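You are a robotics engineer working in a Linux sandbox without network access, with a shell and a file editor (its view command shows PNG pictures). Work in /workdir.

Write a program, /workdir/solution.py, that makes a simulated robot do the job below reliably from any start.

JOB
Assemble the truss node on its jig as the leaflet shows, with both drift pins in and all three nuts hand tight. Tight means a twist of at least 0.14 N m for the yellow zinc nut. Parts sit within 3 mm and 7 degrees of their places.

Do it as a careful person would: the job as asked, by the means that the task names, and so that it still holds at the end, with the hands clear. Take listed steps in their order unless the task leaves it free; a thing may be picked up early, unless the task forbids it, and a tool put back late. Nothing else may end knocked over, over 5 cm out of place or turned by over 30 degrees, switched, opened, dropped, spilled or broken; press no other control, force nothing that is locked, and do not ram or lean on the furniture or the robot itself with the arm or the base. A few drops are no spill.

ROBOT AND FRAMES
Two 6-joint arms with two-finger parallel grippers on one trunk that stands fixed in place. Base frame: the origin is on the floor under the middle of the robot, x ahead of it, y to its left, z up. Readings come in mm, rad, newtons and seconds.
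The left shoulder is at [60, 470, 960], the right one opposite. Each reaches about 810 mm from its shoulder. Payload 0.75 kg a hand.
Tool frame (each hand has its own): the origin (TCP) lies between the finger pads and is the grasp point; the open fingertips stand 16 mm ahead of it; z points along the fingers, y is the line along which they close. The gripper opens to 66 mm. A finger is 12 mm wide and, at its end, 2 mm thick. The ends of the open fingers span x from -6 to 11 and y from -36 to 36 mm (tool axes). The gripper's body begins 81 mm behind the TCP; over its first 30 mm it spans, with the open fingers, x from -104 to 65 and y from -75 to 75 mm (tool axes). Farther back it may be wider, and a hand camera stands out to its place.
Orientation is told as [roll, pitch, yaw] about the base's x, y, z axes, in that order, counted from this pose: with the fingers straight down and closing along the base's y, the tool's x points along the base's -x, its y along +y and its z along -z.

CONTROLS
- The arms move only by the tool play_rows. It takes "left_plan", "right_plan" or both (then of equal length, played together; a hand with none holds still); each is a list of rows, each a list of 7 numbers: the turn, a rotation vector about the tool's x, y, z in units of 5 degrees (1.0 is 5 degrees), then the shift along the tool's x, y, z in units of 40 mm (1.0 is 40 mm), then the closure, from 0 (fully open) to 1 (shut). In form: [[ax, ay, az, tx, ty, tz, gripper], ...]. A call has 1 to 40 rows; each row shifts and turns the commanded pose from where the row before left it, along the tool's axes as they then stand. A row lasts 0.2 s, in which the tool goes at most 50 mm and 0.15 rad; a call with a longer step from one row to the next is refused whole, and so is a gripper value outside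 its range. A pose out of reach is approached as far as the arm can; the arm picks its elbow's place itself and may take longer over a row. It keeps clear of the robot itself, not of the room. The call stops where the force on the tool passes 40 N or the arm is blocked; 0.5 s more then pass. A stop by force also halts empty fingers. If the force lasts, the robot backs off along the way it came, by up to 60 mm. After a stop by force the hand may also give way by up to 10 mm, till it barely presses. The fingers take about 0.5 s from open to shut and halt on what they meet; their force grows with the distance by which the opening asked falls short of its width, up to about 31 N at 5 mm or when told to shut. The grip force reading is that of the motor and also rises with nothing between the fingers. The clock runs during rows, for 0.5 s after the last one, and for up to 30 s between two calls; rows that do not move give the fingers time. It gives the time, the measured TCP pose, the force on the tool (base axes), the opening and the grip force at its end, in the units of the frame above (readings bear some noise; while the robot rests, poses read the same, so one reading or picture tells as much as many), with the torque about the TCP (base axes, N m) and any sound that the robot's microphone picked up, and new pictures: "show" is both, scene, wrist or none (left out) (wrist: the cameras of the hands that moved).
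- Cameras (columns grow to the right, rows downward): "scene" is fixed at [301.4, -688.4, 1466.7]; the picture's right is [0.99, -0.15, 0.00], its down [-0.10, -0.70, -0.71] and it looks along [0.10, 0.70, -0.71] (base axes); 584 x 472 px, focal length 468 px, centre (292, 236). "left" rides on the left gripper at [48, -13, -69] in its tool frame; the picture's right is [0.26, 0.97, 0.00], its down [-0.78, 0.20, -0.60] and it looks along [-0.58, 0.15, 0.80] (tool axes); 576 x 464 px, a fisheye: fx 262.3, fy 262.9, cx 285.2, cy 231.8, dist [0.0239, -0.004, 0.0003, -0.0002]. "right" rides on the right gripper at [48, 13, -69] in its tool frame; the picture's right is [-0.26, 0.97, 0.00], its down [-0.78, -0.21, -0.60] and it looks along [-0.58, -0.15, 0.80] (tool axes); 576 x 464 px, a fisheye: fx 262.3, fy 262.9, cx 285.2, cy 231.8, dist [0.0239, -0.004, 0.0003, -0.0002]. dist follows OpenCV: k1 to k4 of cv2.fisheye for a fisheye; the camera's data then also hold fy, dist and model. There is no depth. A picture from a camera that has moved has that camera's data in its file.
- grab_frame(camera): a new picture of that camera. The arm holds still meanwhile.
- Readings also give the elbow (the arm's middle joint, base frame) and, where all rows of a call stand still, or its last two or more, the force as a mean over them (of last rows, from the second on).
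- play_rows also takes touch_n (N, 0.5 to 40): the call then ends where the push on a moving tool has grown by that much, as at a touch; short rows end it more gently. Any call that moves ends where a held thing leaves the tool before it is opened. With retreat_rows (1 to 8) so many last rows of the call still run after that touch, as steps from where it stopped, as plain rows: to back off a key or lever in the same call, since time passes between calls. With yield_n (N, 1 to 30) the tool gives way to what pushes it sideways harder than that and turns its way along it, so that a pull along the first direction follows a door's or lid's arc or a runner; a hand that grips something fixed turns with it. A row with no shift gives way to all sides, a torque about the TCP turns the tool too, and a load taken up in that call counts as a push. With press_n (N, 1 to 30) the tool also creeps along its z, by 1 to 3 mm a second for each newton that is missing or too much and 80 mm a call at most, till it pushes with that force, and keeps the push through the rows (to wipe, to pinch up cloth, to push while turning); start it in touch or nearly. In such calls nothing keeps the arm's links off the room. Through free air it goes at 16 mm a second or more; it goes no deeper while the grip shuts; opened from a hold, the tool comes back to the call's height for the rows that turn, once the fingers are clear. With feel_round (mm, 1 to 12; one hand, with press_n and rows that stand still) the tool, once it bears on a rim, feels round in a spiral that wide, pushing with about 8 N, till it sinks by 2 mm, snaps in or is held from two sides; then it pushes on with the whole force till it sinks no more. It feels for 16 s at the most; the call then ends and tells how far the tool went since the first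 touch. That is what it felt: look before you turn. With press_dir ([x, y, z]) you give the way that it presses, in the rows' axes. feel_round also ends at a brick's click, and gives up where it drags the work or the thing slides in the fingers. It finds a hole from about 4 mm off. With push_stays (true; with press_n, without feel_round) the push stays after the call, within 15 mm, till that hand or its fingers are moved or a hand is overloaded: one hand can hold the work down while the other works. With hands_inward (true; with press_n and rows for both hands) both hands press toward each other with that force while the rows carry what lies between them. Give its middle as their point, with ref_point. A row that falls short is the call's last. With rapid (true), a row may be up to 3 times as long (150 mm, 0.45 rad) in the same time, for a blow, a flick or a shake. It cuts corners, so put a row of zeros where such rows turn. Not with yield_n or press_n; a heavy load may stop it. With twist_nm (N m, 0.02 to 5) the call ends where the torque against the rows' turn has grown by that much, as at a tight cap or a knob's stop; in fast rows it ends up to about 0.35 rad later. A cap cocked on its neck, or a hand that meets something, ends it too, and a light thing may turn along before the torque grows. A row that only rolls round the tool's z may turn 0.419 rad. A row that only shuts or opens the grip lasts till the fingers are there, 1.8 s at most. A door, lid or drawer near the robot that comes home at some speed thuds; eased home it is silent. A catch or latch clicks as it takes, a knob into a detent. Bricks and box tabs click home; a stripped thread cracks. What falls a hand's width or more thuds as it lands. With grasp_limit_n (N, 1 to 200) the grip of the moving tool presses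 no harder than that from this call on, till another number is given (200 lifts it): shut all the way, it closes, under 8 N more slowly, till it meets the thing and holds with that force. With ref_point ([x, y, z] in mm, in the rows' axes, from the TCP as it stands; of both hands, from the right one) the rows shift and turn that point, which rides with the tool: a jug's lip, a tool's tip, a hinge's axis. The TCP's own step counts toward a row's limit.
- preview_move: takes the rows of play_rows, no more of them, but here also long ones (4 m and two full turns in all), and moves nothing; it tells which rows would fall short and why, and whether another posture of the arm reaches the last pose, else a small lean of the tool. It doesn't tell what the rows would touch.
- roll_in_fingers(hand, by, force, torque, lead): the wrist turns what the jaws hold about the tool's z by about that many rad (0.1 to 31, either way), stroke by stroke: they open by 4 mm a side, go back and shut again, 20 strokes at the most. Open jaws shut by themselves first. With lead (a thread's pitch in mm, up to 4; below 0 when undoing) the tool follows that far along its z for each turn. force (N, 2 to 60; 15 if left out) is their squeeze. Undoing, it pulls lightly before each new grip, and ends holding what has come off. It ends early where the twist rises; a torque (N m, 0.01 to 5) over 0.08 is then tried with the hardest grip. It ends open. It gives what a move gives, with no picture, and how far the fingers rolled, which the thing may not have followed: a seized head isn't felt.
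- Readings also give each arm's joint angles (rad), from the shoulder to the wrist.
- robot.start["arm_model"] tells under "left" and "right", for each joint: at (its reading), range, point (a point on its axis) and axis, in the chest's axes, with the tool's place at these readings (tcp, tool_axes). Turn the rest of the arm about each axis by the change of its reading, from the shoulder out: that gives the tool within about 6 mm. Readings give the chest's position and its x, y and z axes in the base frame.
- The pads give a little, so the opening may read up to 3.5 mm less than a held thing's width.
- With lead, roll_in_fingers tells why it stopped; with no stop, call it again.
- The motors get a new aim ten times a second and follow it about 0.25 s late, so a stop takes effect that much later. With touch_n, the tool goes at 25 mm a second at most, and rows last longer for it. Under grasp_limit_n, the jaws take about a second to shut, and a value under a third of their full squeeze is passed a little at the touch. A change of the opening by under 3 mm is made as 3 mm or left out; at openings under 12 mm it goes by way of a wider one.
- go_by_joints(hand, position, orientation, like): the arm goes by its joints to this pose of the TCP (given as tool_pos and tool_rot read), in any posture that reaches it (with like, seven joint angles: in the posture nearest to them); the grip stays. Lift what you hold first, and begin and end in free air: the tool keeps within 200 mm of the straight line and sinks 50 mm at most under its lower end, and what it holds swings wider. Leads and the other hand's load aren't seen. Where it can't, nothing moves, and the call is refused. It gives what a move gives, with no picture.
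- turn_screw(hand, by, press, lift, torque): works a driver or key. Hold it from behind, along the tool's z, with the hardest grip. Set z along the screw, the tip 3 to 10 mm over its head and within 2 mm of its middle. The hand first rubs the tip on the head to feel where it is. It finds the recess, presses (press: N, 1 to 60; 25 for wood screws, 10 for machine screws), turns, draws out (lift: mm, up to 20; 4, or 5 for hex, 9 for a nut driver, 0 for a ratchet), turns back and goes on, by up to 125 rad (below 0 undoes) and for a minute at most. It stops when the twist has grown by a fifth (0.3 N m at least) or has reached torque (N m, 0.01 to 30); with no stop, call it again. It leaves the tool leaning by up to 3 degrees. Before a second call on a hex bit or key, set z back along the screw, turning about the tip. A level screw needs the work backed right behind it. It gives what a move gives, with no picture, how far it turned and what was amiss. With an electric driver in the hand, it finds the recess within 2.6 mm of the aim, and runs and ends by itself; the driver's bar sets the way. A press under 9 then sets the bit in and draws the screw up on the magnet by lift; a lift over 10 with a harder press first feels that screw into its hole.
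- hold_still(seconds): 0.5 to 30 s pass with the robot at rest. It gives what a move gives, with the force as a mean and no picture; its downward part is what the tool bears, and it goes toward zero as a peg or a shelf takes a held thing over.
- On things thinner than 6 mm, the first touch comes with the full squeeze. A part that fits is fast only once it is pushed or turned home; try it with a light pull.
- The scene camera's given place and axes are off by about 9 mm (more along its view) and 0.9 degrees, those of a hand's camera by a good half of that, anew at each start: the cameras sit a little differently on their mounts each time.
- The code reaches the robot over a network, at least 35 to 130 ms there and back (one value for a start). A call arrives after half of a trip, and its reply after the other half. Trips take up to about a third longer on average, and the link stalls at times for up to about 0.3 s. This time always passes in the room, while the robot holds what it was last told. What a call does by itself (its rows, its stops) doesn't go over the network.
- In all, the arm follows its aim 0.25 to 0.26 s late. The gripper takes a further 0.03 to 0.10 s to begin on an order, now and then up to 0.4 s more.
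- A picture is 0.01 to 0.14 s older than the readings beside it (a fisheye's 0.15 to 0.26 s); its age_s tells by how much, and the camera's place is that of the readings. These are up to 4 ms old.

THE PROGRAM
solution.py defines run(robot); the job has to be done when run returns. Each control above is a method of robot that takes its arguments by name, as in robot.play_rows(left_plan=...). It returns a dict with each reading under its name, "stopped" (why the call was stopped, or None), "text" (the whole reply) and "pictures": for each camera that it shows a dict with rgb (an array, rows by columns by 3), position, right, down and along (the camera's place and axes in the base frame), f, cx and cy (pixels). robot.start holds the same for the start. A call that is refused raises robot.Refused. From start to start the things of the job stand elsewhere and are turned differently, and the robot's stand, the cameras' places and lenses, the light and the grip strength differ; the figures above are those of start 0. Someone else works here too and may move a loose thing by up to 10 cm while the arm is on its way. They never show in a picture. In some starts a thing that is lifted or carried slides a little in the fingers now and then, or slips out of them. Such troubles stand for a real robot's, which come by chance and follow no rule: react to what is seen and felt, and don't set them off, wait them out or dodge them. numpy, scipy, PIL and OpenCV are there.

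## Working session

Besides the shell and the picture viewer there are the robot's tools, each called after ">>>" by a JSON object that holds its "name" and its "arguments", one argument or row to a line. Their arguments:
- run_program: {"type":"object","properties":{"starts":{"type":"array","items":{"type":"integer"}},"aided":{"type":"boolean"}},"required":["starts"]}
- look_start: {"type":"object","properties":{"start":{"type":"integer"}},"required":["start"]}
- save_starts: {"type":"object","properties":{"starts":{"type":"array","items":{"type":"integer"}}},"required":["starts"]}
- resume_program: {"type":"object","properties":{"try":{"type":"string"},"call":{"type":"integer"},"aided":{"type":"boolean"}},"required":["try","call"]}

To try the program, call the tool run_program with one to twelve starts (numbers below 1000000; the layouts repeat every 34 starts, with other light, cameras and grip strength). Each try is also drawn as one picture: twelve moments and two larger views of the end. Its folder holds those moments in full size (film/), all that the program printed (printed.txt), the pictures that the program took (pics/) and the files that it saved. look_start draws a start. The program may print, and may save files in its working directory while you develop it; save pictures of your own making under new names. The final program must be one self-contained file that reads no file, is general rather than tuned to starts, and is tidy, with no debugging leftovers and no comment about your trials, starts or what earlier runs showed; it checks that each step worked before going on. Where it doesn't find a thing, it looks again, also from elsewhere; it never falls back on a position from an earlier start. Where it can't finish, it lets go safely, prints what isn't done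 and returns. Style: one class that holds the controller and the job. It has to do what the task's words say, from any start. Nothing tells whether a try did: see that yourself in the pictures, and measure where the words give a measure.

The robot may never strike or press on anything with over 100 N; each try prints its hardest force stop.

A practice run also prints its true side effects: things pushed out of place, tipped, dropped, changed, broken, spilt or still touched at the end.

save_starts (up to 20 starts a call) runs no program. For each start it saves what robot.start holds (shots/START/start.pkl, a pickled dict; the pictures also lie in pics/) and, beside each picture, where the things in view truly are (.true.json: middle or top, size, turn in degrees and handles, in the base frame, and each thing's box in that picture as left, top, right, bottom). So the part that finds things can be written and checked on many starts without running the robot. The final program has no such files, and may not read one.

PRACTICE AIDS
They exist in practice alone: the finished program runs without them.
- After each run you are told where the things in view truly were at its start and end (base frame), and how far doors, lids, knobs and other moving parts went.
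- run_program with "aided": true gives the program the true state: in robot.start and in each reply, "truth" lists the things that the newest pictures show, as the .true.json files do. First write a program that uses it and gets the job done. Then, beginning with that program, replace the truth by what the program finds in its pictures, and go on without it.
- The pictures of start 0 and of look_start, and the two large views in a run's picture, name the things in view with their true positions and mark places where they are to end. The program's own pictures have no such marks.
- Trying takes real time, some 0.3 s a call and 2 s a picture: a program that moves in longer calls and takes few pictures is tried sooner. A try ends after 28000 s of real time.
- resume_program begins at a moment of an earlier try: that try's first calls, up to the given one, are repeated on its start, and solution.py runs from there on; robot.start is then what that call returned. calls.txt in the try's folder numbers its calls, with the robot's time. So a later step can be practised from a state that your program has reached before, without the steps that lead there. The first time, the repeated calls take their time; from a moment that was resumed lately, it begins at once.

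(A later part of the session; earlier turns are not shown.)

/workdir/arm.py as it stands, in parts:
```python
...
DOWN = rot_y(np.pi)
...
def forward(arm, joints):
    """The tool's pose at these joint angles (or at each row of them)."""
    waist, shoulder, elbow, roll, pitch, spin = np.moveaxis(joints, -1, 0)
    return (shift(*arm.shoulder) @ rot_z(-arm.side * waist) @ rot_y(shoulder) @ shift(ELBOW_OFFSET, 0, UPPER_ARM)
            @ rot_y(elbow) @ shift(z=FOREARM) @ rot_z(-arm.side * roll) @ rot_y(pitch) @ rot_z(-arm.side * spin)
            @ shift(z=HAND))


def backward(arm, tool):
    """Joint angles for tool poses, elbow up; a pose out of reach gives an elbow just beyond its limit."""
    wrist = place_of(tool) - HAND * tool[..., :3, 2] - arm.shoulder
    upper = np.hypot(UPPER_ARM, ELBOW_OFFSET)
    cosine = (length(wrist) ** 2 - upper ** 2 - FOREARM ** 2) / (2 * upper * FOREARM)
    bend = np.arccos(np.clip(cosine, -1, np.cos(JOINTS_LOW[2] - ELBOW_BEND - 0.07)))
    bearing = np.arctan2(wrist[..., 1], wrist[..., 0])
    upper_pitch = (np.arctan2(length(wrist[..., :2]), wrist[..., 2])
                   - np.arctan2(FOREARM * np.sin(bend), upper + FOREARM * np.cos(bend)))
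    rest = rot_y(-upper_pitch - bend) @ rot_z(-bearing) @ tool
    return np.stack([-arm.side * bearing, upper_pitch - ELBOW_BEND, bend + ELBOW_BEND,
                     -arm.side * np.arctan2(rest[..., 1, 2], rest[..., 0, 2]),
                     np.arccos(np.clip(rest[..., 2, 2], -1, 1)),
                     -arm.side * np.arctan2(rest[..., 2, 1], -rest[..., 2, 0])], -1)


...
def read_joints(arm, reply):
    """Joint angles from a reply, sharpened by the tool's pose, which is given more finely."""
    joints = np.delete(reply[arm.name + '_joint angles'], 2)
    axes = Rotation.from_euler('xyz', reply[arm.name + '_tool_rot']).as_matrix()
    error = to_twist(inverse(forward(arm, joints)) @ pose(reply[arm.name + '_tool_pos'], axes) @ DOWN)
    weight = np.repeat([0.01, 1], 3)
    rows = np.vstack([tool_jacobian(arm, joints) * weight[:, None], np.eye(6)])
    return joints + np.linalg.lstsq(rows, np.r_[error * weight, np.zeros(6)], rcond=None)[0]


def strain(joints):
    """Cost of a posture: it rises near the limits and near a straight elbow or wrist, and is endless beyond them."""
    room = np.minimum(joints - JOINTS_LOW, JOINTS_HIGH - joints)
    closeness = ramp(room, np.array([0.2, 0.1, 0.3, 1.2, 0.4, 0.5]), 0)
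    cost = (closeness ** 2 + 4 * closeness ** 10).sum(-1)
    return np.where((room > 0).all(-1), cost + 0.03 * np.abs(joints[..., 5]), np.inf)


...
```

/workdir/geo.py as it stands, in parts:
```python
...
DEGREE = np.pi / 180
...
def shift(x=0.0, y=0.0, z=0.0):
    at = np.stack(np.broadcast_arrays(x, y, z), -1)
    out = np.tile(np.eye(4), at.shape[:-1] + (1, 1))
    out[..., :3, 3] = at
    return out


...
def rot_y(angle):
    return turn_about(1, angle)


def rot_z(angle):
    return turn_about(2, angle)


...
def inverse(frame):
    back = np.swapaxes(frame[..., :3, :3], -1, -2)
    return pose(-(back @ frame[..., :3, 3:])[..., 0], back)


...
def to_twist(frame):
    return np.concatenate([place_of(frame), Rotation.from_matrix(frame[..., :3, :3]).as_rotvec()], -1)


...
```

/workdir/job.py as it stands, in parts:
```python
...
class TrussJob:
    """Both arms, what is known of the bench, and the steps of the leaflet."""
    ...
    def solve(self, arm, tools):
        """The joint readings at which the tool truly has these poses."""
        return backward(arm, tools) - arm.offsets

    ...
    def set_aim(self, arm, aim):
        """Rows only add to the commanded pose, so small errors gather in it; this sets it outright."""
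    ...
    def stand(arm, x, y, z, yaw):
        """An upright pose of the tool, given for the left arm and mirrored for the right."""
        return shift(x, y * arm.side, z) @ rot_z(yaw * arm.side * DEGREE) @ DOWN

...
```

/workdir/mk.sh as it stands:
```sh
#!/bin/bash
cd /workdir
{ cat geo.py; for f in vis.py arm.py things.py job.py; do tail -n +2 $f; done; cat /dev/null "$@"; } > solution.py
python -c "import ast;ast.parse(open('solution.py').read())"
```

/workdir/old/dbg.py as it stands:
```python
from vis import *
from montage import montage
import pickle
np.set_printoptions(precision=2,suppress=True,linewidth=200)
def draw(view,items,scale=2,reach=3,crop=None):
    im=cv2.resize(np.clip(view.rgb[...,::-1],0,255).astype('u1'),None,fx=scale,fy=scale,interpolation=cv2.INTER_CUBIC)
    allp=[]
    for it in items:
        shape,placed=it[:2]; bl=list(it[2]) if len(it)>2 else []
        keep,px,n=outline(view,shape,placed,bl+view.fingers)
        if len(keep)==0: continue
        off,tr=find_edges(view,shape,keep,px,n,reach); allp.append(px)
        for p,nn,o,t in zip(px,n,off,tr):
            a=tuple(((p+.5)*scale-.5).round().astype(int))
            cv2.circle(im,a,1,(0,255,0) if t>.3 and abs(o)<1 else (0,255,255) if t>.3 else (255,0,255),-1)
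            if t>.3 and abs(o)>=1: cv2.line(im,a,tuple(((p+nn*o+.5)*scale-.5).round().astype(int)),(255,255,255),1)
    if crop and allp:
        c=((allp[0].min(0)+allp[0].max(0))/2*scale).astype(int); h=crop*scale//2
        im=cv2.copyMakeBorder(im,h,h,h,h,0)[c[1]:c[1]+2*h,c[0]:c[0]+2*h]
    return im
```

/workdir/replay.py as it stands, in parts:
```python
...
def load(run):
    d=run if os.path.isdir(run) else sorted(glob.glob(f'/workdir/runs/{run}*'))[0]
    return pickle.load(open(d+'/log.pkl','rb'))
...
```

```bash
cd /workdir && sed -n 451,900p job.py
```

```text
            self.leaflet = Record(kind=LEAFLET, frame=frame)
            self.furniture.append(self.leaflet)
        self.find_parts(views, KINDS)
        for arm in self.arms[::-1]:
            if any(map(self.missing, KINDS)):
                views += self.look_round(arm, (30, -50 * arm.side, -15))
                self.find_parts([self.place_view(view) for view in views], KINDS)

    def look_near(self, point):
        """Two views of a place from well above it, by the arm that reaches there best."""
        tilts, options = np.arange(0, 60, 10) * DEGREE, []
        for arm in self.arms:
            bearing = np.arctan2(*(point - arm.shoulder)[1::-1])
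            tools = (shift(*point) @ rot_z(bearing) @ shift(y=np.array([[-50], [50]])) @ rot_y(-tilts) @ DOWN
                     @ shift(z=-190))
            costs = strain(self.solve(arm, tools)).sum(0) + 4 * tilts ** 2 + 0.5 * arm.parked
            options.append((costs.min(), arm, tools[:, costs.argmin()]))
        cost, arm, tools = min(options, key=lambda option: option[0])
        views = []
        for tool in tools if np.isfinite(cost) else []:
            self.travel(arm, tool, WIDEST)
            views.append(self.look(arm))
        return views

    def forget(self, part):
        """Drops a part from what is known, keeping only where it last was."""
        self.parts = [other for other in self.parts if other is not part]
        self.lost = part.kind, place_of(self.tool(part.arm) @ part.frame if part.arm else part.frame)
        if part.arm:
            self.set_load(part.arm, 0)
            part.arm.held = None

    def search(self, kind, point=None):
        """Looks for a missing part: first near the point where it was lost, then all round."""
        count, self.lost = self.missing(kind), None
        views = self.look_near(np.r_[point[:2], TABLE + 20]) if point is not None else []
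        for arm in [None] + sorted(self.arms, key=lambda arm: arm.parked):
            views += self.look_round(arm, self.random.uniform(-25, 25, 3)) if arm else []
            if views:
                self.find_parts([self.place_view(view) for view in views], [kind])
            if self.missing(kind) < count:
                break

    def inspect(self, view, part):
        """Measures a part that lies somewhere in a close view of it."""
        found = self.examine(part.kind, part.frame, [view], 4, 0.15, part)
        if found.share < 0.45 or found.count < 20:
            self.forget(part)
            raise RuntimeError(f"the {part.kind.name} isn't where it was")
        part.frame, part.doubt = found.frame, found.doubt

    def confirm(self, arm, part, doubt):
        """Looks whether a part is where it was left, and else where it has got to."""
        view, trial = self.look(arm), Record(**{**vars(part), 'doubt': doubt, 'source': part})
        fit = self.see(view, trial)
        if fit.share > 0.7 or (fit.share > 0.45 and 1.4 * fit.count
                               > self.examine(part.kind, part.frame, [view], 4, 0.15, part).count):
            part.frame = trial.frame
        else:
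            self.inspect(view, part)

    # ------------------------------------------------------------ planning

    def reach_costs(self, arm, tools, mass):
        """The cost of the arm's posture, with this mass in the hand, at each pose of the tool and a little above it."""
        costs = np.full(tools.shape[:-2], np.inf)
        near = length(place_of(tools) - HAND * tools[..., :3, 2] - arm.shoulder) < 606
        joints = self.solve(arm, tools[near])
        costs[near] = strain(joints) + 0.3 * np.minimum(strain(self.solve(arm, shift(z=30) @ tools[near])), 20)
        if mass > 0.1:
            costs[near] += 4 * np.maximum(shoulder_load(arm, joints, mass) - SHOULDER_LIMIT + 0.8, 0) ** 2
        return costs

    def crowding(self, tools, widths, hulls):
        """The cost of what is near the hand as it comes down to each of these grips."""
        def room(points):
            return np.minimum(nearness(points, hulls, 6), points[..., 2] - TABLE).min(-1)

        wide = carry(tools, hand_points(widths + 2 * self.GAP))
        tips = carry(tools, hand_points(widths)[..., hand_points(0)[:, 2] > 10, :])
        touch = np.minimum(room(wide), room(tips))
        side = np.min([room(wide + (0, 0, rise)) for rise in (5, 14, 28)] + [room(tips + (0, 0, 5))], 0)
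        costs = 0.5 * ramp(touch, 5, 0) + 3 * ramp(touch, 0, -1.5) + 4 * ramp(side, 4.5, -0.5) ** 2
        return np.where((touch > -1.5) & (side > -0.5), costs, np.inf)

    def holds(self, arm, kind, frames, grips, hulls=None, turn=0.0, near=None):
        """For each of the frames and each grip: the least cost among the part's twins, and that twin's pose.

        turn: the grip must serve as well with the part turned this far clockwise. near: a tool pose to keep near.
        """
        seats = kind.twins[:, None] @ grips.frames
        rises = np.einsum('fi,tgij->ftgj', frames[:, 2, :3], seats[..., :3, :3])
        frame, twin, grip = able = np.nonzero((rises[..., 2] < -0.3) & (np.abs(rises[..., 1]) < 0.6))
        tools = frames[frame] @ seats[twin, grip]
        costs = self.reach_costs(arm, tools, kind.mass) + 2 * rises[able][:, 1] ** 2
        if turn:
            costs += self.reach_costs(arm, (frames @ rot_z(-turn))[frame] @ seats[twin, grip], kind.mass)
        if near is not None:
            costs += 2 * length(tools[:, :3, :3] - near[:3, :3]).max(-1)
        if hulls is not None:
            within = np.isfinite(costs)
            costs[within] += self.crowding(tools[within], grips.widths[grip[within]], hulls)
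        table = np.full(rises.shape[:3], np.inf)
        table[able] = costs
        return table.min(1), frames[:, None] @ kind.twins[table.argmin(1)]

    def free_spots(self, kind, hulls):
        """The spots where a part of this kind has room to be put down, and their costs."""
        spots, costs = make_spots(kind)
        points = carry(self.jig.frame @ spots, kind.points)
        free = nearness(points + (0, 0, 14), hulls, 13).min(1) > 12
        free &= nearness(points, hulls[len(JIG.shape.hulls):], 20).min(1) > 19
        return self.jig.frame @ spots[free], costs[free]

    def plan(self, part, step, arms, near=None):
        """The cheapest next move of a part by one of these arms: to its step's place, or to a spot for a new grip.

        Without a step the part is only put aside. A held part that can go nowhere else goes back where it lay.
        """
        kind, hulls, grips = part.kind, self.obstacles(part), part.kind.grips
        if part.arm:
            # Fingertips that reach a little too deep only let the part go from that much higher.
            grips = make_grips([(inverse(part.frame) @ shift(z=-4), part.width, 0)])
        starts = [(np.zeros((1, 1)), part.frame[None, None]) if part.arm
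                  else self.holds(arm, kind, part.frame[None], grips, hulls, near=near) for arm in arms]

        def best_move(frames, step, extra):
            moves = []
            for arm, (costs, sources) in zip(arms, starts):
                onward, targets = self.holds(arm, kind, frames, grips, hulls, step.turn if step else 0)
                total = costs + grips.costs + onward + extra
                target, best = np.unravel_index(total.argmin(), total.shape)
                moves.append(Record(arm=arm, cost=total.min(), step=step, tool=sources[0, best] @ grips.frames[best],
                                    width=grips.widths[best], target=inverse(self.jig.frame) @ targets[target, best]))
            return min(moves, key=lambda move: move.cost)

        def cost_after(spots, hulls=None):
            return np.min([(self.holds(arm, kind, spots, kind.grips, hulls)[0] + costs).min(1)
                           for arm, costs in zip(self.arms, ends)], 0)

        best = best_move(self.jig.frame @ step.frames, step, step.costs) if step else Record(cost=np.inf)
        if best.cost < 3.5:
            return best
        spots, extras = self.free_spots(kind, hulls)
        extras += 2.5 if step else 2 * ramp(np.abs(spots[:, 1, 3]), 220, 60)
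        ends = [kind.grips.costs] * 2
        if step:
            ends = [(self.holds(arm, kind, self.jig.frame @ step.frames, kind.grips, hulls, step.turn)[0]
                     + step.costs).min(0) + kind.grips.costs for arm in self.arms]
        bounds = np.min([(self.holds(arm, kind, spots, grips)[0] + costs + grips.costs).min(1)
                         for arm, (costs, _) in zip(arms, starts)], 0) + cost_after(spots) + extras
        for index in np.argsort(bounds)[:40]:
            if bounds[index] + 0.3 < best.cost:
                move = best_move(spots[[index]], None, cost_after(spots[[index]], hulls)[0] + extras[index])
                best = move if move.cost < best.cost else best
        if part.arm and not np.isfinite(best.cost):
            return Record(arm=part.arm, cost=99, step=None, target=part.home)
        return best

    def plan_strokes(self, nut):
        """The arm and the grip that best turn a nut on its stud, the heading where a stroke begins, and its span."""
        headings, hulls, options = turns(72), self.obstacles(nut), []
        tools = shift(*place_of(nut.frame)) @ rot_z(headings)[:, None] @ SPANNER.frames
        for arm in self.arms:
            costs = self.reach_costs(arm, tools, 0) + SPANNER.costs + 0.2 * arm.parked
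            within = np.isfinite(costs)
            costs[within] += self.crowding(tools[within], SPANNER.widths[0] + 4, hulls)
            for flats in range(1, 6):
                worst = np.max([np.roll(costs, back, 0) for back in range(12 * flats + 3)], 0) + 3 / flats
                first, grip = np.unravel_index(worst.argmin(), worst.shape)
                options.append(Record(cost=worst.min(), arm=arm, grip=SPANNER.frames[grip], first=headings[first],
                                      span=flats * FLAT))
        return min(options, key=lambda option: option.cost)

    @staticmethod
    def feasible(move, part):
        if not np.isfinite(move.cost):
            raise RuntimeError(f'no way was found to handle the {part.kind.name}')
        return move

    # ------------------------------------------------------------ handling

    def pick(self, part, step):
        """Looks at a part from just above, grips it and lifts it."""
        move = self.plan(part, step, self.arms)
        if not np.isfinite(move.cost):
            self.forget(part)
        for _ in range(3):
            arm, seen_from = self.feasible(move, part).arm, move.tool
            self.travel(arm, shift(z=self.HOVER) @ move.tool, WIDEST)
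            self.inspect(self.look(arm), part)
            move = self.feasible(self.plan(part, step, [arm], seen_from), part)
            change = to_twist(inverse(seen_from) @ move.tool)
            if length(change[:3]) < 15 and length(change[3:]) < 0.6:
                break
        else:
            raise RuntimeError(f"the {part.kind.name} wasn't seen clearly")
        tips = carry(move.tool, [TIP])[0]
        self.go(arm, shift(z=22) @ move.tool, 25)
        self.settle(arm, shift(z=12) @ move.tool, tips, (1.2, 1.2, 3), 10, move.width + 2 * self.GAP)
        self.go(arm, shift(z=-1.0 * (part.kind is WASHER)) @ move.tool, 6, free=False)
        if self.miss(arm, move.tool, tips)[2] > 1.5:
            self.go(arm, shift(z=-1.5) @ move.tool, 4, free=False)
        frame, part.home = inverse(self.tool(arm)) @ part.frame, inverse(self.jig.frame) @ part.frame
        self.set_fingers(arm, 0)
        if not self.grips(arm, move.width, 1.5):
            raise RuntimeError(f'the fingers missed the {part.kind.name}')
        frame[1, 3] = 0
        part.frame, part.doubt, part.width, part.misses = frame, spread(2, 4), move.width, 0
        part.arm, arm.held = arm, part
        self.set_load(arm, part.kind.mass)
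        self.lift(arm, 50 if part.kind is PIN else 35)
        self.see_held(arm)

    @staticmethod
    def grips(arm, width, slack=3.5):
        return -4.5 < arm.width - width < slack

    def see_held(self, arm):
        """Takes a picture to learn where the fingers are over the jig, and how the part, which may slide, sits."""
        part, trials = arm.held, []
        if not self.grips(arm, part.width):
            raise RuntimeError(f"the {part.kind.name} isn't in the {arm.name} hand")
        view, back = self.look(arm), adjoint(inverse(part.frame))
        for slide, pivot, bonus, least in ((1, 0, 1.25, 0), (5, 0, 1, 0), (3, -0.8, 0.9, 0.65), (3, 0.8, 0.9, 0.65)):
            doubt = part.doubt + back @ spread((slide, 0.2, slide), (0.3, 3 * slide, 0.3)) @ back.T
            frame = shift(*TIP) @ rot_y(pivot) @ shift(*-TIP) @ part.frame
            trial = Record(**{**vars(part), 'frame': frame, 'doubt': doubt, 'source': part})
            fit = self.see(view, trial, 0.05)
            trials.append((fit.count * bonus * (fit.share >= least), trial))
            if fit.share > 0.7:
                break
        best = max(trials, key=lambda pair: pair[0])[1]
        part.frame, part.doubt = best.frame, best.doubt

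    def tool_for(self, move, rise):
        """The tool's pose with the held part so far over the move's target."""
        return shift(z=rise) @ self.jig.frame @ move.target @ inverse(move.arm.held.frame)

    def place(self, move):
        """Sets the held part down at the move's target, over its stud or into its socket if it has one."""
        arm, part, step = move.arm, move.arm.held, move.step
        entry = step.entry if step else 0
        self.travel(arm, self.tool_for(move, entry + 22))
        self.see_held(arm)
        self.go(arm, self.tool_for(move, entry + 6), 10)
        if step and not self.enter(move):
            step.misses, part.misses = step.misses + 1, part.misses + 1
            self.go(arm, self.tool_for(move, entry + 10), 8)
            raise RuntimeError(f"the {step.name} didn't go on")
        if step and step.turn:
            self.go(arm, self.tool(arm), free=False)
            frame = shift(*place_of(self.jig.frame @ step.frame @ shift(z=THREAD)))
            frame = frame @ rot_z(heading(self.tool(arm) @ part.frame))
        else:
            self.go(arm, self.tool_for(move, -1.5), 6, free=False)
            self.set_load(arm, 0)
            self.go(arm, self.tool_for(move, -1.5), 6, free=False)
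            frame = self.jig.frame @ (step.frame if step else move.target)
        part.frame, part.arm, arm.held = frame, None, None
        self.set_load(arm, 0)
        self.let_go(arm)
        if step and step.shows:
            self.confirm(arm, part, spread(0.7, 1.5))

    def enter(self, move):
        """One try at getting the held part onto its stud, into its socket or into the thread."""
        arm, step = move.arm, move.step
        axis, aside = place_of(self.jig.frame @ step.axis), shift(*self.ASIDE[step.misses % len(self.ASIDE)])
        self.see_held(arm)
        over = aside @ self.tool_for(move, step.entry + 3)
        self.settle(arm, over, axis, (0.7, 0.7, 2.5), 6)
        if length(self.miss(arm, over, axis)[:2]) > 3:
            return False
        if step.turn:
            return self.catch_thread(arm, shift(z=-7.5) @ over, axis, step.turn)
        for push in (8, 13):
            self.go(arm, aside @ self.tool_for(move, step.entry - push), 4, free=False)
            self.see_held(arm)
            depth = -self.miss(arm, self.tool_for(move, step.entry), axis)[2]
            if not 1.5 < depth < 5:
                break
        return depth >= 5

    def catch_thread(self, arm, pressed, axis, turn):
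        """Presses the held nut on its stud and turns it; it has caught if it then withstands a light pull."""
        self.go(arm, pressed, 4, free=False)
        self.swing(arm, pressed, axis, turn, 6, free=False)
        low = self.tool(arm)
        self.go(arm, shift(z=7) @ low, 4, free=False)
        return self.miss(arm, low, axis)[2] < 3 and self.grips(arm, arm.held.width)

    def let_go(self, arm):
        self.set_fingers(arm, min(arm.width + 2 * self.GAP, WIDEST))
        self.go(arm, shift(z=self.HOVER) @ self.tool(arm), 12)
        self.set_fingers(arm, WIDEST)

    # ------------------------------------------------------------ running a nut down

    def swing(self, arm, tool, axis, angle, pace=15.0, sink=0.0, **options):
        """Takes the tool from this pose clockwise round an upright axis, sinking so far on the way."""
        shares = np.linspace(0, 1, 2 + int(abs(angle) / 0.1))
        tools = shift(*axis) @ shift(z=-sink * shares) @ rot_z(-angle * shares) @ shift(*-axis) @ tool
        return self.follow(arm, self.solve(arm, tools), pace, **options)

    def tighten(self, nut, step):
        """Runs a nut down stroke by stroke, till the wrist's torque shows it tight."""
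        strokes = self.feasible(self.plan_strokes(nut), nut)
        arm, wide, tight, stops = strokes.arm, SPANNER.widths[0] + 14, False, 0
        height = nut.frame[2, 3] - (self.jig.frame @ step.frame)[2, 3]
        start = (strokes.first - heading(nut.frame) + 0.1) % FLAT - 0.1

        def nut_at(angle):
            return shift(*place_of(self.jig.frame @ step.frame @ shift(z=max(height, 0)))) @ rot_z(strokes.first - angle)

        self.travel(arm, shift(z=20) @ nut_at(start) @ strokes.grip, wide)
        self.look(arm)
        axis = place_of(nut_at(0))
        while height > -2 * PITCH and stops < 6:
            self.settle(arm, nut_at(start) @ strokes.grip, axis, (2.5, 2.5, 1.8), 6)
            self.set_fingers(arm, 0)
            if not self.grips(arm, SPANNER.widths[0]):
                raise RuntimeError(f'the fingers missed the {step.name}')
            span = max(strokes.span - start, 0.3)
            stop = self.swing(arm, nut_at(start) @ strokes.grip, axis, span, 6 if height < LEAD * (span + 1) else 15,
                              np.clip(height, 0, LEAD * span), free=False, twist_nm=0.15)
            stops += bool(stop)
            tight = (stop or arm.twist > 0.15) and self.proof_twist(arm, axis) > self.TIGHT
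            reached = (strokes.first - heading(self.tool(arm) @ inverse(strokes.grip)) + 0.5) % (2 * np.pi) - 0.5
            height -= LEAD * max(reached - start, 0.3)
            nut.frame, start = nut_at(reached), (reached + 0.1) % FLAT - 0.1
            if tight:
                break
            self.set_fingers(arm, wide)
            self.set_aim(arm, arm.aim - arm.drift)
            self.swing(arm, nut.frame @ strokes.grip, axis, start - reached)
        self.let_go(arm)
        self.confirm(arm, nut, spread((0.3, 0.3, 2), (0.5, 0.5, 12)))
        nut.fast = tight and self.misfit(nut, step.frame) < 3

    def proof_twist(self, arm, axis):
        """Turns a little further in steps, and gives the torque that the nut bore, in N m."""
        tool, twists = self.tool(arm), []
        for angle in np.arange(4) * 0.05:
            self.swing(arm, shift(*axis) @ rot_z(-angle) @ shift(*-axis) @ tool, axis, 0.05, free=False)
            twists.append(arm.twist)
        self.go(arm, self.tool(arm), free=False)
        return np.mean(sorted(twists)[-2:])

    # ------------------------------------------------------------ the leaflet's steps

    def misfit(self, part, frame):
        """How far a part's ends are from where they would be at this pose on the jig."""
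        ends = part.kind.ends
        return length(carry(self.jig.frame @ frame @ part.kind.twins, ends) - carry(part.frame, ends)).max(1).min()

    def is_placed(self, part, step):
        if part.arm:
            return False
        if step.turn:
            return min(self.misfit(part, shift(z=rise) @ step.frame) for rise in range(0, 13, 2)) < 4.5
        return self.misfit(part, step.frame) < 2.5

    def is_in_the_way(self, part, step):
        """Whether a loose part lies where this step's part is to go, or would be hard to take from there afterwards."""
        future = moved_hulls(step.kind.shape.hulls, self.jig.frame @ step.frame)
        above = carry(shift(z=np.arange(0, 40, 8)) @ part.frame, part.kind.points)
        gap, grips, hulls = nearness(above, future, 60).min(), part.kind.grips, self.obstacles(part)
        if not 4 < gap < 60:
            return gap < 60
        before, after = (min((self.holds(arm, part.kind, part.frame[None], grips, around)[0] + grips.costs).min()
                             for arm in self.arms) for around in (hulls, hulls + future))
        return after > before + 1

    def choose(self, step):
        """The part to move next: the one in the hand, one in the way, or the handiest of the step's kind."""
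        loose = [part for part in self.parts if not part.step]
        own = [part for part in loose if part.kind is step.kind]
        urgent = [part for part in loose if part.arm or part.kind is step.kind and self.is_placed(part, step)]
        urgent = urgent or [part for part in loose if part.kind is not step.kind and self.is_in_the_way(part, step)]
        if urgent or len(own) < 2:
            return next(iter(urgent + own), None)
        goal = place_of(self.jig.frame @ step.frame)
        return min(own, key=lambda part: self.plan(part, step, self.arms).cost + length(place_of(part.frame) - goal) / 500)

    def attempt(self, step):
        """One move toward a step: a search, a part taken to its place or to a spot, or a nut run down."""
        if not self.jig:
            self.survey()
        if self.lost:
            self.search(*self.lost)
        part = self.part_at(step) or self.choose(step)
        if not part:
            self.search(step.kind)
        elif part.step:
            self.tighten(part, step)
        else:
            goal = step if part.kind is step.kind else None
            if not (goal and self.is_placed(part, step)):
                if not part.arm:
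                    self.pick(part, goal)
                self.place(self.plan(part, goal if part.misses < 3 else None, [part.arm]))
            if goal and self.is_placed(part, step):
                part.step, part.fast = step.name, not step.turn

    def part_at(self, step):
        return next((part for part in self.parts if part.step == step.name), None)

    def is_done(self, step):
        return any(part.step == step.name and part.fast for part in self.parts)

    def recover(self):
        """After a mishap: forgets what has left a hand, opens empty fingers, and raises a hand that is low."""
        for arm in self.arms:
            if arm.held and not self.grips(arm, arm.held.width):
                self.forget(arm.held)
            if not arm.held and arm.opening < WIDEST:
                self.set_fingers(arm, min(arm.width + 2 * self.GAP, WIDEST))
            if self.tool(arm)[2, 3] < TABLE + 90:
                self.lift(arm, 35)

    def carefully(self, action, *arguments):
        """Does something; a mishap is reported and recovered from."""
        for move in (lambda: action(*arguments), self.recover, self.recover, self.recover):
            try:
                return move()
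            except (RuntimeError, self.robot.Refused) as mishap:
                print(mishap)

    def put_down(self, arm):
        if arm.held:
            self.place(self.plan(arm.held, None, [arm]))

    def run(self):
        steps = make_steps()
        for step in steps:
            for _ in range(20):
                if not self.is_done(step):
                    self.carefully(self.attempt, step)
            if not self.is_done(step):
                break
        for arm in sorted(self.arms, key=lambda arm: arm.parked):
            for action in (self.put_down, self.put_down, self.park):
                self.carefully(action, arm)
        left = [step.name for step in steps if not self.is_done(step)]
        print('Not done: ' + ', '.join(left) if left else 'The truss node is assembled.')


def run(robot):
    TrussJob(robot).run()
```

```bash
cd /workdir && cat dev.py show.py views.py res.sh replay.py dbg.py tmp/p2.py tmp/p1.py; ls runs | tail -20
```

```text
import pickle, time, traceback, io, glob
RESUME = None
SHARED = {k: globals()[k] for k in ('JIG', 'LEAFLET', 'HOLDER', 'REST', 'TUBE', 'PIN', 'WASHER', 'NUT', 'LONG_BRACE', 'SHORT_BRACE')}
class Saver(pickle.Pickler):
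    def persistent_id(s, o): return next((k for k, v in SHARED.items() if v is o), None) if type(o) is Record else None
class Loader(pickle.Unpickler):
    def persistent_load(s, k): return SHARED[k]
class Logged:
    def __init__(s, robot):
        s.r = robot; s.start = robot.start; s.Refused = robot.Refused; s.job = None
        s.log = [dict(name='start', k={}, o=s.strip(robot.start))]
    def strip(s, o):
        o = dict(o)
        o['pictures'] = {c: {**{k: v for k, v in p.items() if k != 'rgb'}, 'png': cv2.imencode('.png', p['rgb'], [16, 1])[1].tobytes()} for c, p in (o.get('pictures') or {}).items()}
        return o
    def note(s, what, **k): s.log.append(dict(name='note', what=what, **k))
    def __getattr__(s, name):
        def call(**k):
            j = s.job
            state = {a.name: dict(aim=a.aim, drift=a.drift, offsets=a.offsets.copy(), held=a.held.kind.name if a.held else None) for a in j.arms} if j else None
            stack = [f.name for f in traceback.extract_stack()[:-1] if f.filename == __file__] if '__file__' in globals() else [f.name for f in traceback.extract_stack()[-9:-1]]
            try: o = getattr(s.r, name)(**k)
            except Exception as e:
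                s.log.append(dict(name='refused', k=k, e=str(e))); raise
            s.log.append(dict(name=name, k=k, o=s.strip(o), state=state, stack=stack, cpu=time.process_time()))
            return o
        return call
def run(robot):
    r = Logged(robot)
    try:
        r.job = Job(r)
        if RESUME: r.job.restore(*RESUME)
        r.job.run()
    except Exception:
        print(traceback.format_exc()[-900:])
    finally:
        pickle.dump(r.log, open('log.pkl', 'wb'))
class Job(TrussJob):
    def note(s, what, **k): s.robot.note(what, **k)
    def match(s, view, kind, guess, doubt, blockers):
        s.fit = super().match(view, kind, guess, doubt, blockers)
        return s.fit
    def examine(s, *a, **k):
        s.trial = super().examine(*a, **k); return s.trial
    def snap(s, arm):
        v = super().snap(arm); v.index = sum(e['name'] != 'note' for e in getattr(s.robot, 'log', [0])) - 1; s.lastview = v; return v
    def look(s, arm):
        before = s.tool(arm); v = super().look(arm); d = to_twist(inverse(before) @ s.tool(arm))
        s.note('jig', view=v.index, arm=arm.name, share=s.fit.share, count=s.fit.count, placed=s.fit.placed, change=d, camera=arm.camera, frame=v.frame, jig=s.jig.frame)
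        return v
    def see_held(s, arm):
        before = arm.held.frame; super().see_held(arm); v = s.lastview; f = s.fit
        s.note('held', view=v.index, kind=arm.held.kind.name, share=f.share, count=f.count, placed=inverse(arm.camera) @ arm.held.frame, change=to_twist(arm.held.frame @ inverse(before)), width=arm.width, frame=arm.held.frame)
    def confirm(s, arm, part, doubt):
        before = part.frame; super().confirm(arm, part, doubt); v = s.lastview
        s.note('inspect', view=v.index, kind=part.kind.name, share=s.fit.share, count=s.fit.count, placed=inverse(v.frame) @ part.frame, change=place_of(part.frame) - place_of(before), frame=part.frame, onjig=inverse(s.jig.frame) @ part.frame, confirm=True)
    def proof_twist(s, arm, axis):
        t = super().proof_twist(arm, axis); s.note('proof', twist=round(t, 2), width=arm.width); print('twist', round(t, 2)); return t
    def plan_strokes(s, nut):
        m = super().plan_strokes(nut); s.note('strokes', arm=m.arm.name, cost=round(m.cost, 2), tilt=round(lean(m.grip) / DEGREE), span=round(m.span / DEGREE)); return m
    def enter(s, move):
        r = super().enter(move); s.note('enter', ok=bool(r), misses=move.step.misses); return r
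    def recover(s):
        s.note('mishap'); super().recover()
    def inspect(s, view, part):
        before = part.frame
        try: super().inspect(view, part)
        finally:
            v = s.lastview; t = s.trial
            s.note('inspect', view=v.index, kind=part.kind.name, share=t.share, count=t.count, placed=inverse(v.frame) @ t.frame, change=place_of(t.frame) - place_of(before), frame=t.frame, onjig=inverse(s.jig.frame) @ t.frame)
    def go(s, arm, tool, *a, **k):
        super().go(arm, tool, *a, **k)
        s.note('go', by=traceback.extract_stack()[-2].name, miss=s.miss(arm, tool, carry(tool, [TIP])[0]), turn=to_twist(inverse(tool) @ s.tool(arm))[3:], z=tool[2, 3])
    def follow(s, arm, way, *a, **k):
        q0 = arm.joints; r = super().follow(arm, way, *a, **k)
        s.note('follow', arm=arm.name, q0=q0, way=np.atleast_2d(way), q=arm.joints, aim=arm.aim, drift=arm.drift, load=arm.load, by=traceback.extract_stack()[-2].name, free=k.get('free', a[2] if len(a) > 2 else True)); return r
    def plan(s, part, step, arms, near=None):
        t = time.process_time(); m = super().plan(part, step, arms, near)
        if not hasattr(m, 'tool'): s.note('noplan', kind=part.kind.name); return m
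        s.note('plan', kind=part.kind.name, held=bool(part.arm), arm=m.arm.name, cost=m.cost, step=m.step.name if m.step else None, target=m.target, tool=m.tool, took=time.process_time() - t)
        return m
    def find_parts(s, views, kinds):
        super().find_parts(views, kinds)
        s.note('parts', parts=[(p.kind.name, p.frame, p.share) for p in s.parts], jig=s.jig.frame)
    base = 0
    def calls(s): return s.base + sum(e['name'] not in ('note', 'refused') for e in s.robot.log) - 1
    def checkpoint(s, label):
        b = io.BytesIO(); Saver(b).dump({k: v for k, v in vars(s).items() if k not in ('robot', 'lastview', 'base', 'fit', 'trial') and not callable(v)})
        s.note('checkpoint', label=label, call=s.calls(), state=b.getvalue())
    def restore(s, run, call):
        log = pickle.load(open(glob.glob(f'/workdir/runs/{run}*/log.pkl')[0], 'rb'))
        e = next(e for e in log if e.get('what') == 'checkpoint' and e['call'] == call)
        fresh = s.arms; vars(s).update(Loader(io.BytesIO(e['state'])).load()); s.base = call
        for a, f in zip(s.arms, fresh): vars(a).update({**vars(f), **vars(a)})
        vars(s).pop('last_seen', None)
    def attempt(s, step):
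        s.checkpoint(step.name); return super().attempt(step)
from replay import *
def show(run, first=0, last=999):
    log=load(run); i=-1
    for e in log:
        if e['name']!='note': i+=1
        if not first<=i<=last: continue
        if e['name']=='note':
            w=e['what']
            if w=='jig': print(f"   jig v{e['view']} share {e['share']:.2f} n {e['count']:.0f} change {e['change'][:3]} {e['change'][3:]/DEGREE}")
            elif w=='held': print(f"   held {e['kind']} v{e['view']} share {e['share']:.2f} n {e['count']:.0f} change {e['change'][:3]} {e['change'][3:]/DEGREE} w {e['width']}")
            elif w=='inspect': print(f"   inspect {e['kind']} v{e['view']} share {e['share']:.2f} n {e['count']:.0f} change {e['change']} at {e['frame'][:3,3]} onjig {e['onjig'][:3,3]} yaw {heading(e['onjig'])/DEGREE:.1f} lean {lean(e['onjig'])/DEGREE:.1f}")
            elif w=='go' and '-q' in sys.argv: pass
            elif w=='go': print(f"   go {e['by']} miss {e['miss']} turn {e['turn']/DEGREE} z {e['z']:.1f}")
            elif w=='plan': print(f"   plan {e['kind']} held {e['held']} {e['arm']} cost {e['cost']:.2f} -> {e['step']} {e['target'][:3,3]} toolz {e['tool'][:3,2]} took {e['took']:.1f}")
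            elif w=='parts': print('   parts', [(k,f[:3,3].round().tolist(),round(s,2)) for k,f,s in e['parts']])
            elif w=='follow': pass
            elif w=='checkpoint': print('==',e['label'],'call',e['call'],'index',i)
            else: print('  ',w,{k:v for k,v in e.items() if k not in('name','what')})
        elif e['name']=='refused': print(i,'refused',e['e'][:200])
        elif e['name']!='start' and ('-v' in sys.argv or e['o'].get('stopped')):
            o=e['o']; h=next((h for h in('left','right') if h+'_plan' in e['k']),e['k'].get('hand'))
            if h: print(i,e['name'],'/'.join(e['stack'][-4:]),len(e['k'].get(h+'_plan',[])),'t',o['t'],h,o[h+'_tool_pos'],'w',o[h+'_width'],'F',o[h+'_contact_force'],o['stopped'] or '')
if __name__=='__main__':
    a=[x for x in sys.argv[1:] if x[0]!='-']; show(a[0],*map(int,a[1:]))
"""views.py RUN idx...: draws the notes' fits on these views -> tmp/o.png"""
from replay import *
KN={k.name:k for k in KINDS}
def views(run, idx, scale=1.0, crop=None, cols=2):
    log=load(run); calls=[e for e in log if e['name']!='note']; ims=[]
    for i in idx:
        o=full(calls[i]['o']); cam=list(o['pictures'])[0]; v=make_view(o['pictures'][cam]); items=[]
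        for e in log:
            if e['name']=='note' and e.get('view')==i:
                if e['what']=='jig' and not crop: items.append((JIG.shape,inverse(e['frame'])@e['jig'] if 0 else e['placed']))
                elif 'kind' in e: items.insert(0,(KN[e['kind']].shape,e['placed']))
        im=draw(v,items,scale,crop=crop if items else None,gamma=0.8); cv2.putText(im,str(i),(5,20),0,0.7,(255,255,255),2); ims.append(im)
    h=max(i.shape[0] for i in ims); w=max(i.shape[1] for i in ims)
    ims=[cv2.copyMakeBorder(i,0,h-i.shape[0],0,w-i.shape[1],0) for i in ims]
    while len(ims)%cols and len(ims)>cols: ims.append(ims[0]*0)
    cv2.imwrite('tmp/o.png',np.vstack([np.hstack(ims[k:k+cols]) for k in range(0,len(ims),cols)]))
if __name__=='__main__':
    opt=dict(a[1:].split('=') for a in sys.argv if a[0]=='-'); a=[x for x in sys.argv[1:] if x[0]!='-']
    views(a[0],[int(x) for x in a[1:]],float(opt.get('s',1)),int(opt.get('crop',0)) or None,int(opt.get('c',2)))
#!/bin/bash
# res.sh RUN CALL [more files]: build a dev solution that restores that checkpoint
cd /workdir; echo "RESUME = ('$1', $2)" > tmp/resume.py; shift; shift; ./mk.sh dev.py tmp/resume.py "$@"
from dbg import *
from job import *
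def load(run):
    d=run if os.path.isdir(run) else sorted(glob.glob(f'/workdir/runs/{run}*'))[0]
    return pickle.load(open(d+'/log.pkl','rb'))
def full(o):
    o=dict(o); o['pictures']={c:{**p,'rgb':cv2.imdecode(np.frombuffer(p['png'],'u1'),1)} for c,p in o['pictures'].items()}
    return o
class End(BaseException): pass
class Replay:
    class Refused(Exception): pass
    def __init__(s,log,stop=None):
        s.calls=[e for e in log if e['name']!='note']; s.start=full(s.calls[0]['o']); s.i=0; s.stop=stop or len(s.calls)
    def note(s,*a,**k): pass
    def __getattr__(s,name):
        def call(**k):
            s.i+=1
            if s.i>=s.stop: raise End('end of log')
            e=s.calls[s.i]
            if e['name']!=name: raise End(f'diverged at {s.i}: {name} vs {e["name"]}')
            return full(e['o'])
        return call
NAMES={'tube strut':'tube strut','long brace':'long flat brace','short brace':'short flat brace','drift pin':'drift pin','washer':'large washer','nut':'yellow zinc nut'}
def truth(start):
    out={}
    for f in glob.glob(f'/workdir/shots/{start%34}/pics/*.true.json'):
        for t in json.load(open(f))['things']: out[(t['name'],tuple(t['centre']))]=t
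    return list(out.values())
from things import *
from montage import montage
import pickle, json, glob, os, sys, time
np.set_printoptions(precision=2,suppress=True,linewidth=200)
def draw(view,items,scale=2,reach=3,crop=None,gamma=1):
    im=cv2.resize(np.clip(255*(view.rgb[...,::-1]/255)**gamma,0,255).astype('u1'),None,fx=scale,fy=scale,interpolation=cv2.INTER_CUBIC)
    allp=[]
    for it in items:
        shape,placed=it[:2]; bl=list(it[2]) if len(it)>2 else view.fingers
        keep,px,n=outline(view,shape,placed,bl)
        if len(keep)==0: continue
        off,tr=find_edges(view,shape,keep,px,n,reach); allp.append(px)
        for p,nn,o,t in zip(px,n,off,tr):
            a=tuple(((p+.5)*scale-.5).round().astype(int))
            cv2.circle(im,a,1 if scale>1.2 else 0,(0,255,0) if t>.3 and abs(o)<1 else (0,255,255) if t>.3 else (255,0,255),-1)
    if crop:
        c=(np.clip(project(view,items[0][1][:3,3]),0,[575,463])*scale).astype(int); h=int(crop*scale//2)
        im=cv2.copyMakeBorder(im,h,h,h,h,0)[c[1]:c[1]+2*h,c[0]:c[0]+2*h]
    return im
from replay import *
import io
exec(open('dev.py').read().split('class Logged')[0])
def restore(run, call=None):
    log=load(run); e=next(e for e in log if e.get('what')=='checkpoint' and (call is None or e['call']==call))
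    j=TrussJob(Replay(log)); vars(j).update(Loader(io.BytesIO(e['state'])).load()); return j
if __name__=='__main__':
  for run in ('019_start20','019_start11'):
    j=restore(run); t=next(p for p in j.parts if p.kind is TUBE); print(run, t.frame.round(2), j.jig.frame[:3,3], [(b.kind is LEAFLET, b.frame[:3,3].round(), heading(b.frame)) for b in j.furniture])
    print([x for x in truth(int(run[9:])) if 'tube' in x['name'] or 'rest' in x['name']])
    for arm in j.arms:
        for name,f in (('src',t.frame),('dst',j.jig.frame@make_steps()[0].frame)):
            a=j.holds(arm,TUBE,f[None],TUBE.grips)[0][0]; b=j.holds(arm,TUBE,f[None],TUBE.grips,j.obstacles(t))[0][0]
            print(arm.name,name,np.isfinite(a).sum(),a.min(),np.isfinite(b).sum(),b.min())
"""planner dry run on logged surveys: p1.py RUN..."""
sys_path=__import__('sys').path.append('tmp')
from p2 import *
def surveyed(run):
    f=f'tmp/sv_{run}.pkl'; j=TrussJob(Replay(load(run)))
    if any(e.get('what')=='checkpoint' for e in load(run)): j=restore(run)
    elif os.path.exists(f): vars(j).update(Loader(open(f,'rb')).load())
    else:
        for a in j.arms: a.aim=a.joints
        V=[]
        for e in j.robot.calls:
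            if e['name']=='grab_frame':
                a=j.arms[e['k']['camera']=='right']; j.robot=Record(grab_frame=lambda camera:full(e['o'])); V.append(j.snap(a))
            else: j.take_readings(e['o'])
        j.look_round=lambda arm,aside=None:[] if aside else [v for v in V if v.arm is arm]; j.set_aim=lambda *a:0; j.survey()
        Saver(open(f,'wb')).dump({k:v for k,v in vars(j).items() if k!='robot' and not callable(v)})
    return j
for run in sys.argv[1:]:
    j=surveyed(run); out=[]; t0=time.time()
    for step in make_steps():
        o=[]
        for leg in range(6):
            part=j.choose(step)
            if not part: o.append('MISSING'); break
            goal=step if part.kind is step.kind else None
            m=j.plan(part,goal,j.arms)
            if not np.isfinite(m.cost): o.append('NONE'); break
            o.append('%s%s%.0f/%.0f°%s'%('' if goal else 'clear:',m.arm.name[0],m.cost,lean(m.tool)/DEGREE,'' if m.step else '(%d,%d)'%tuple(place_of(m.target)[:2])))
            part.frame=j.jig.frame@m.target
            if m.step: break
        if part:
            part.frame=j.jig.frame@step.frame; part.step=step.name
            if step.turn: k=j.plan_strokes(part); o.append('[%s %.1f %.0f° %.0f]'%(k.arm.name[0],k.cost,lean(k.grip)/DEGREE,k.span/DEGREE))
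        out.append(' '.join(o))
    print(run,place_of(j.jig.frame)[:2].round(),'%.0fs'%(time.time()-t0),' | '.join(out),flush=True)
022_start0
023_start0
024_start0
025_start0
026_start0
026_start11
026_start15
026_start20
027_start0
027_start11
027_start15
027_start20
028_start41
028_start49
028_start54
028_start60
028_start61
028_start62
028_start63
028_start65
```

```bash
cd /workdir && cat runs/028_start60/printed.txt | sort | uniq -c | head; python - <<'E'
from replay import *
for run in sorted(glob.glob('runs/02[678]*')):
    log=load(run); i=-1; n=0
    for e in log:
        if e['name']!='note': i+=1
        if 'o' in e and ('out of reach' in e['o'].get('text','') or 'body' in e['o'].get('text','')):
            t=e['o']['text']; k=t.find('out of reach'); n+=1
            if n<4: print(run,i,e['stack'][-4:],t[max(k-60,0):k+220].replace('\n',' '), {a:e['o'][a+'_joint angles'] for a in ('left','right') if a+'_plan' in e['k']})
    if n: print(run,n)
E
```

```text
      1 The truss node is assembled.
     16 the fingers missed the tube strut
      1 the middle nut didn't go on
      1 the right arm was stopped in row 5 (right hand): the held thing left the tool; the commanded pose is now the measured one
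      1 twist 0.05
      1 twist 0.45
      1 twist 0.46
      1 twist 0.52
runs/028_start60 57 ['go', 'follow', 'follow', 'play'] 89, -0.297] right_elbow: [136.0, -211.1, 1104.1] right hand out of reach, approached as far as the arm can: row 3 (row 3: the arm would meet the robot's body; short by 14.0 mm and 0.017 rad) right joints allow a turn about the tool's z of: [3.316, -0.349] chest position: [-0.1, - {'right': [1.286, 0.885, 0.0, 1.192, -0.449, 1.389, -0.297]}
runs/028_start60 58 ['go', 'follow', 'follow', 'play'] 81, -0.302] right_elbow: [136.0, -211.1, 1104.1] right hand out of reach, approached as far as the arm can: row 3 (row 3: the arm would meet the robot's body; short by 7.0 mm and 0.0 rad) right joints allow a turn about the tool's z of: [3.316, -0.175] chest position: [-0.1, -0.1 {'right': [1.286, 0.885, 0.0, 1.201, -0.45, 1.381, -0.302]}
runs/028_start60 59 ['go', 'follow', 'follow', 'play'] 89, -0.314] right_elbow: [136.0, -211.1, 1104.1] right hand out of reach, approached as far as the arm can: row 3 (row 3: the arm would meet the robot's body; short by 4.0 mm and 0.0 rad) right joints allow a turn about the tool's z of: [3.316, -0.175] chest position: [-0.1, -0.1 {'right': [1.286, 0.885, 0.0, 1.201, -0.449, 1.389, -0.314]}
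runs/028_start60 76
runs/028_start61 139 ['travel', 'follow', 'follow', 'play'] 12, -1.021] right_elbow: [110.0, -250.2, 1166.0] right hand out of reach, approached as far as the arm can: row 26 (row 26: the arm would meet the robot's body; short by 3.0 mm and 0.0 rad) right joints allow a turn about the tool's z of: [4.014, -1.92] chest position: [0.2, -0.1 {'right': [1.346, 0.637, 0.0, 1.628, -1.239, 1.112, -1.021]}
runs/028_start61 141 ['go', 'follow', 'follow', 'play'] 03, -1.018] right_elbow: [110.9, -249.0, 1166.1] right hand out of reach, approached as far as the arm can: row 8 (row 8: the arm would meet the robot's body; short by 8.0 mm and 0.0 rad) right joints allow a turn about the tool's z of: [0.0, 0.0] chest position: [0.2, -0.1, 959. {'right': [1.342, 0.637, 0.0, 1.644, -1.246, 1.103, -1.018]}
runs/028_start61 142 ['go', 'follow', 'follow', 'play'] .1, -1.031] right_elbow: [110.9, -249.9, 1166.0] right hand out of reach, approached as far as the arm can: row 14 (row 14: the arm would meet the robot's body; short by 5.0 mm and 0.0 rad) right joints allow a turn about the tool's z of: [0.0, -1.92] chest position: [0.2, -0.1,  {'right': [1.342, 0.635, 0.0, 1.639, -1.248, 1.1, -1.031]}
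runs/028_start61 6
runs/028_start62 480 ['go', 'follow', 'follow', 'play'] 953, 2.608] right_elbow: [115.1, -267.0, 1183.1] right hand out of reach, approached as far as the arm can: row 1 (row 1: the arm would meet the robot's body; short by 3.0 mm and 0.0 rad) right joints allow a turn about the tool's z of: [0.349, -0.698] chest position: [-0.0, 0.1, {'right': [1.307, 0.56, 0.0, 2.192, -1.279, 0.953, 2.608]}
runs/028_start62 484 ['go', 'follow', 'follow', 'play'] 948, 2.595] right_elbow: [114.0, -267.0, 1182.1] right hand out of reach, approached as far as the arm can: row 4 (row 4: the arm would meet the robot's body; short by 5.0 mm and 0.0 rad) right joints allow a turn about the tool's z of: [0.349, -1.047] chest position: [-0.0, 0.1, {'right': [1.312, 0.562, 0.0, 2.185, -1.29, 0.948, 2.595]}
runs/028_start62 493 ['go', 'follow', 'follow', 'play'] 967, 2.618] right_elbow: [113.9, -265.9, 1182.0] right hand out of reach, approached as far as the arm can: row 1 (row 1: the arm would meet the robot's body; short by 3.0 mm and 0.0 rad) right joints allow a turn about the tool's z of: [0.349, 0.0] chest position: [-0.0, 0.1, 96 {'right': [1.312, 0.565, 0.0, 2.182, -1.269, 0.967, 2.618]}
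runs/028_start62 9
```

```bash
cd /workdir && python - <<'E'
import pickle,pprint
s=pickle.load(open('shots/0/start.pkl','rb'))
pprint.pprint(s['arm_model']['right'],width=200)
print(s.keys())
E
```

```text
{'at': [1.04598, 0.15952, 0.0, 1.27252, -0.00279, 1.72473, 1.04196],
 'axis': [[0.0, 0.0, 1.0], [-0.8654, 0.5011, 0.0], [0.0, 0.0, 0.0], [-0.8654, 0.5011, 0.0], [0.4962, 0.8571, 0.1384], [-0.8652, 0.5014, -0.0028], [-0.0052, -0.0144, -0.9999]],
 'point': [[60.0, -470.0, -48.0], [60.0, -470.0, 0.0], [60.0, -470.0, 0.0], [113.3, -377.9, 286.7], [212.6, -206.5, 314.4], [262.2, -120.8, 328.2], [261.7, -122.3, 223.5]],
 'range': [[-3.05433, 3.05433], [-1.81514, 1.22173], [0.0, 0.0], [0.03491, 3.10669], [-3.05433, 3.05433], [-1.8326, 2.19911], [-3.05433, 3.05433]],
 'slides': [False, False, False, False, False, False, False],
 'tcp': [261.2, -123.6, 128.5],
 'tool_axes': [[-1.0, -0.0027, 0.0044], [-0.0028, 0.9999, -0.0144], [-0.0044, -0.0144, -0.9999]]}
dict_keys(['stopped', 'text', 't', 'left_tool_pos', 'left_tool_rot', 'left_contact_force', 'left_ft_torque', 'left_width', 'left_gripper_force', 'left_joint angles', 'left_elbow', 'right_tool_pos', 'right_tool_rot', 'right_contact_force', 'right_ft_torque', 'right_width', 'right_gripper_force', 'right_joint angles', 'right_elbow', 'chest position', 'chest axes', 'pictures', 'arm_model'])
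```

```bash
cd /workdir && cat > tmp/probe.py <<'E'


import pickle
def run(robot):
    j = TrussJob(robot); out = []; rng = np.random.default_rng(robot.start['left_tool_pos'][0].__hash__() % 1000)
    for arm in j.arms: j.set_aim(arm, j.solve(arm, j.stand(arm, *j.PARKING)))
    for arm in j.arms[::-1]:
        j.set_aim(arm, j.solve(arm, j.stand(arm, 340, 150, 900, 0)))
        here = forward(arm, arm.aim); n = 0
        while n < 260:
            tilt, way = rng.uniform(0, 50) * DEGREE, rng.uniform(0, 6.3)
            tool = shift(rng.uniform(200, 400), rng.uniform(-200, 400) * arm.side, rng.uniform(745, 900)) @ rot_z(way) @ rot_y(tilt) @ rot_z(rng.uniform(0, 6.3)) @ DOWN
            q = backward(arm, tool)
            if not np.isfinite(strain(q)) or q[0] < 0.95: continue
            n += 1
            tools = forward(arm, np.linspace(arm.aim, q, 5)); steps = to_twist(inverse(tools[:-1]) @ tools[1:])
            rows = np.c_[steps[:, 3:] / (5 * DEGREE), steps[:, :3] / 40, np.zeros(len(steps))]
            try: t = robot.preview_move(**{arm.name + '_plan': rows.tolist()})['text']
            except robot.Refused as e: t = 'REFUSED ' + str(e)
            out.append((arm.name, arm.aim, q, t))
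        j.set_aim(arm, j.solve(arm, j.stand(arm, *j.PARKING)))
    pickle.dump(out, open('probe.pkl', 'wb'))
E
./mk.sh tmp/probe.py
```

```text
(no output)
```

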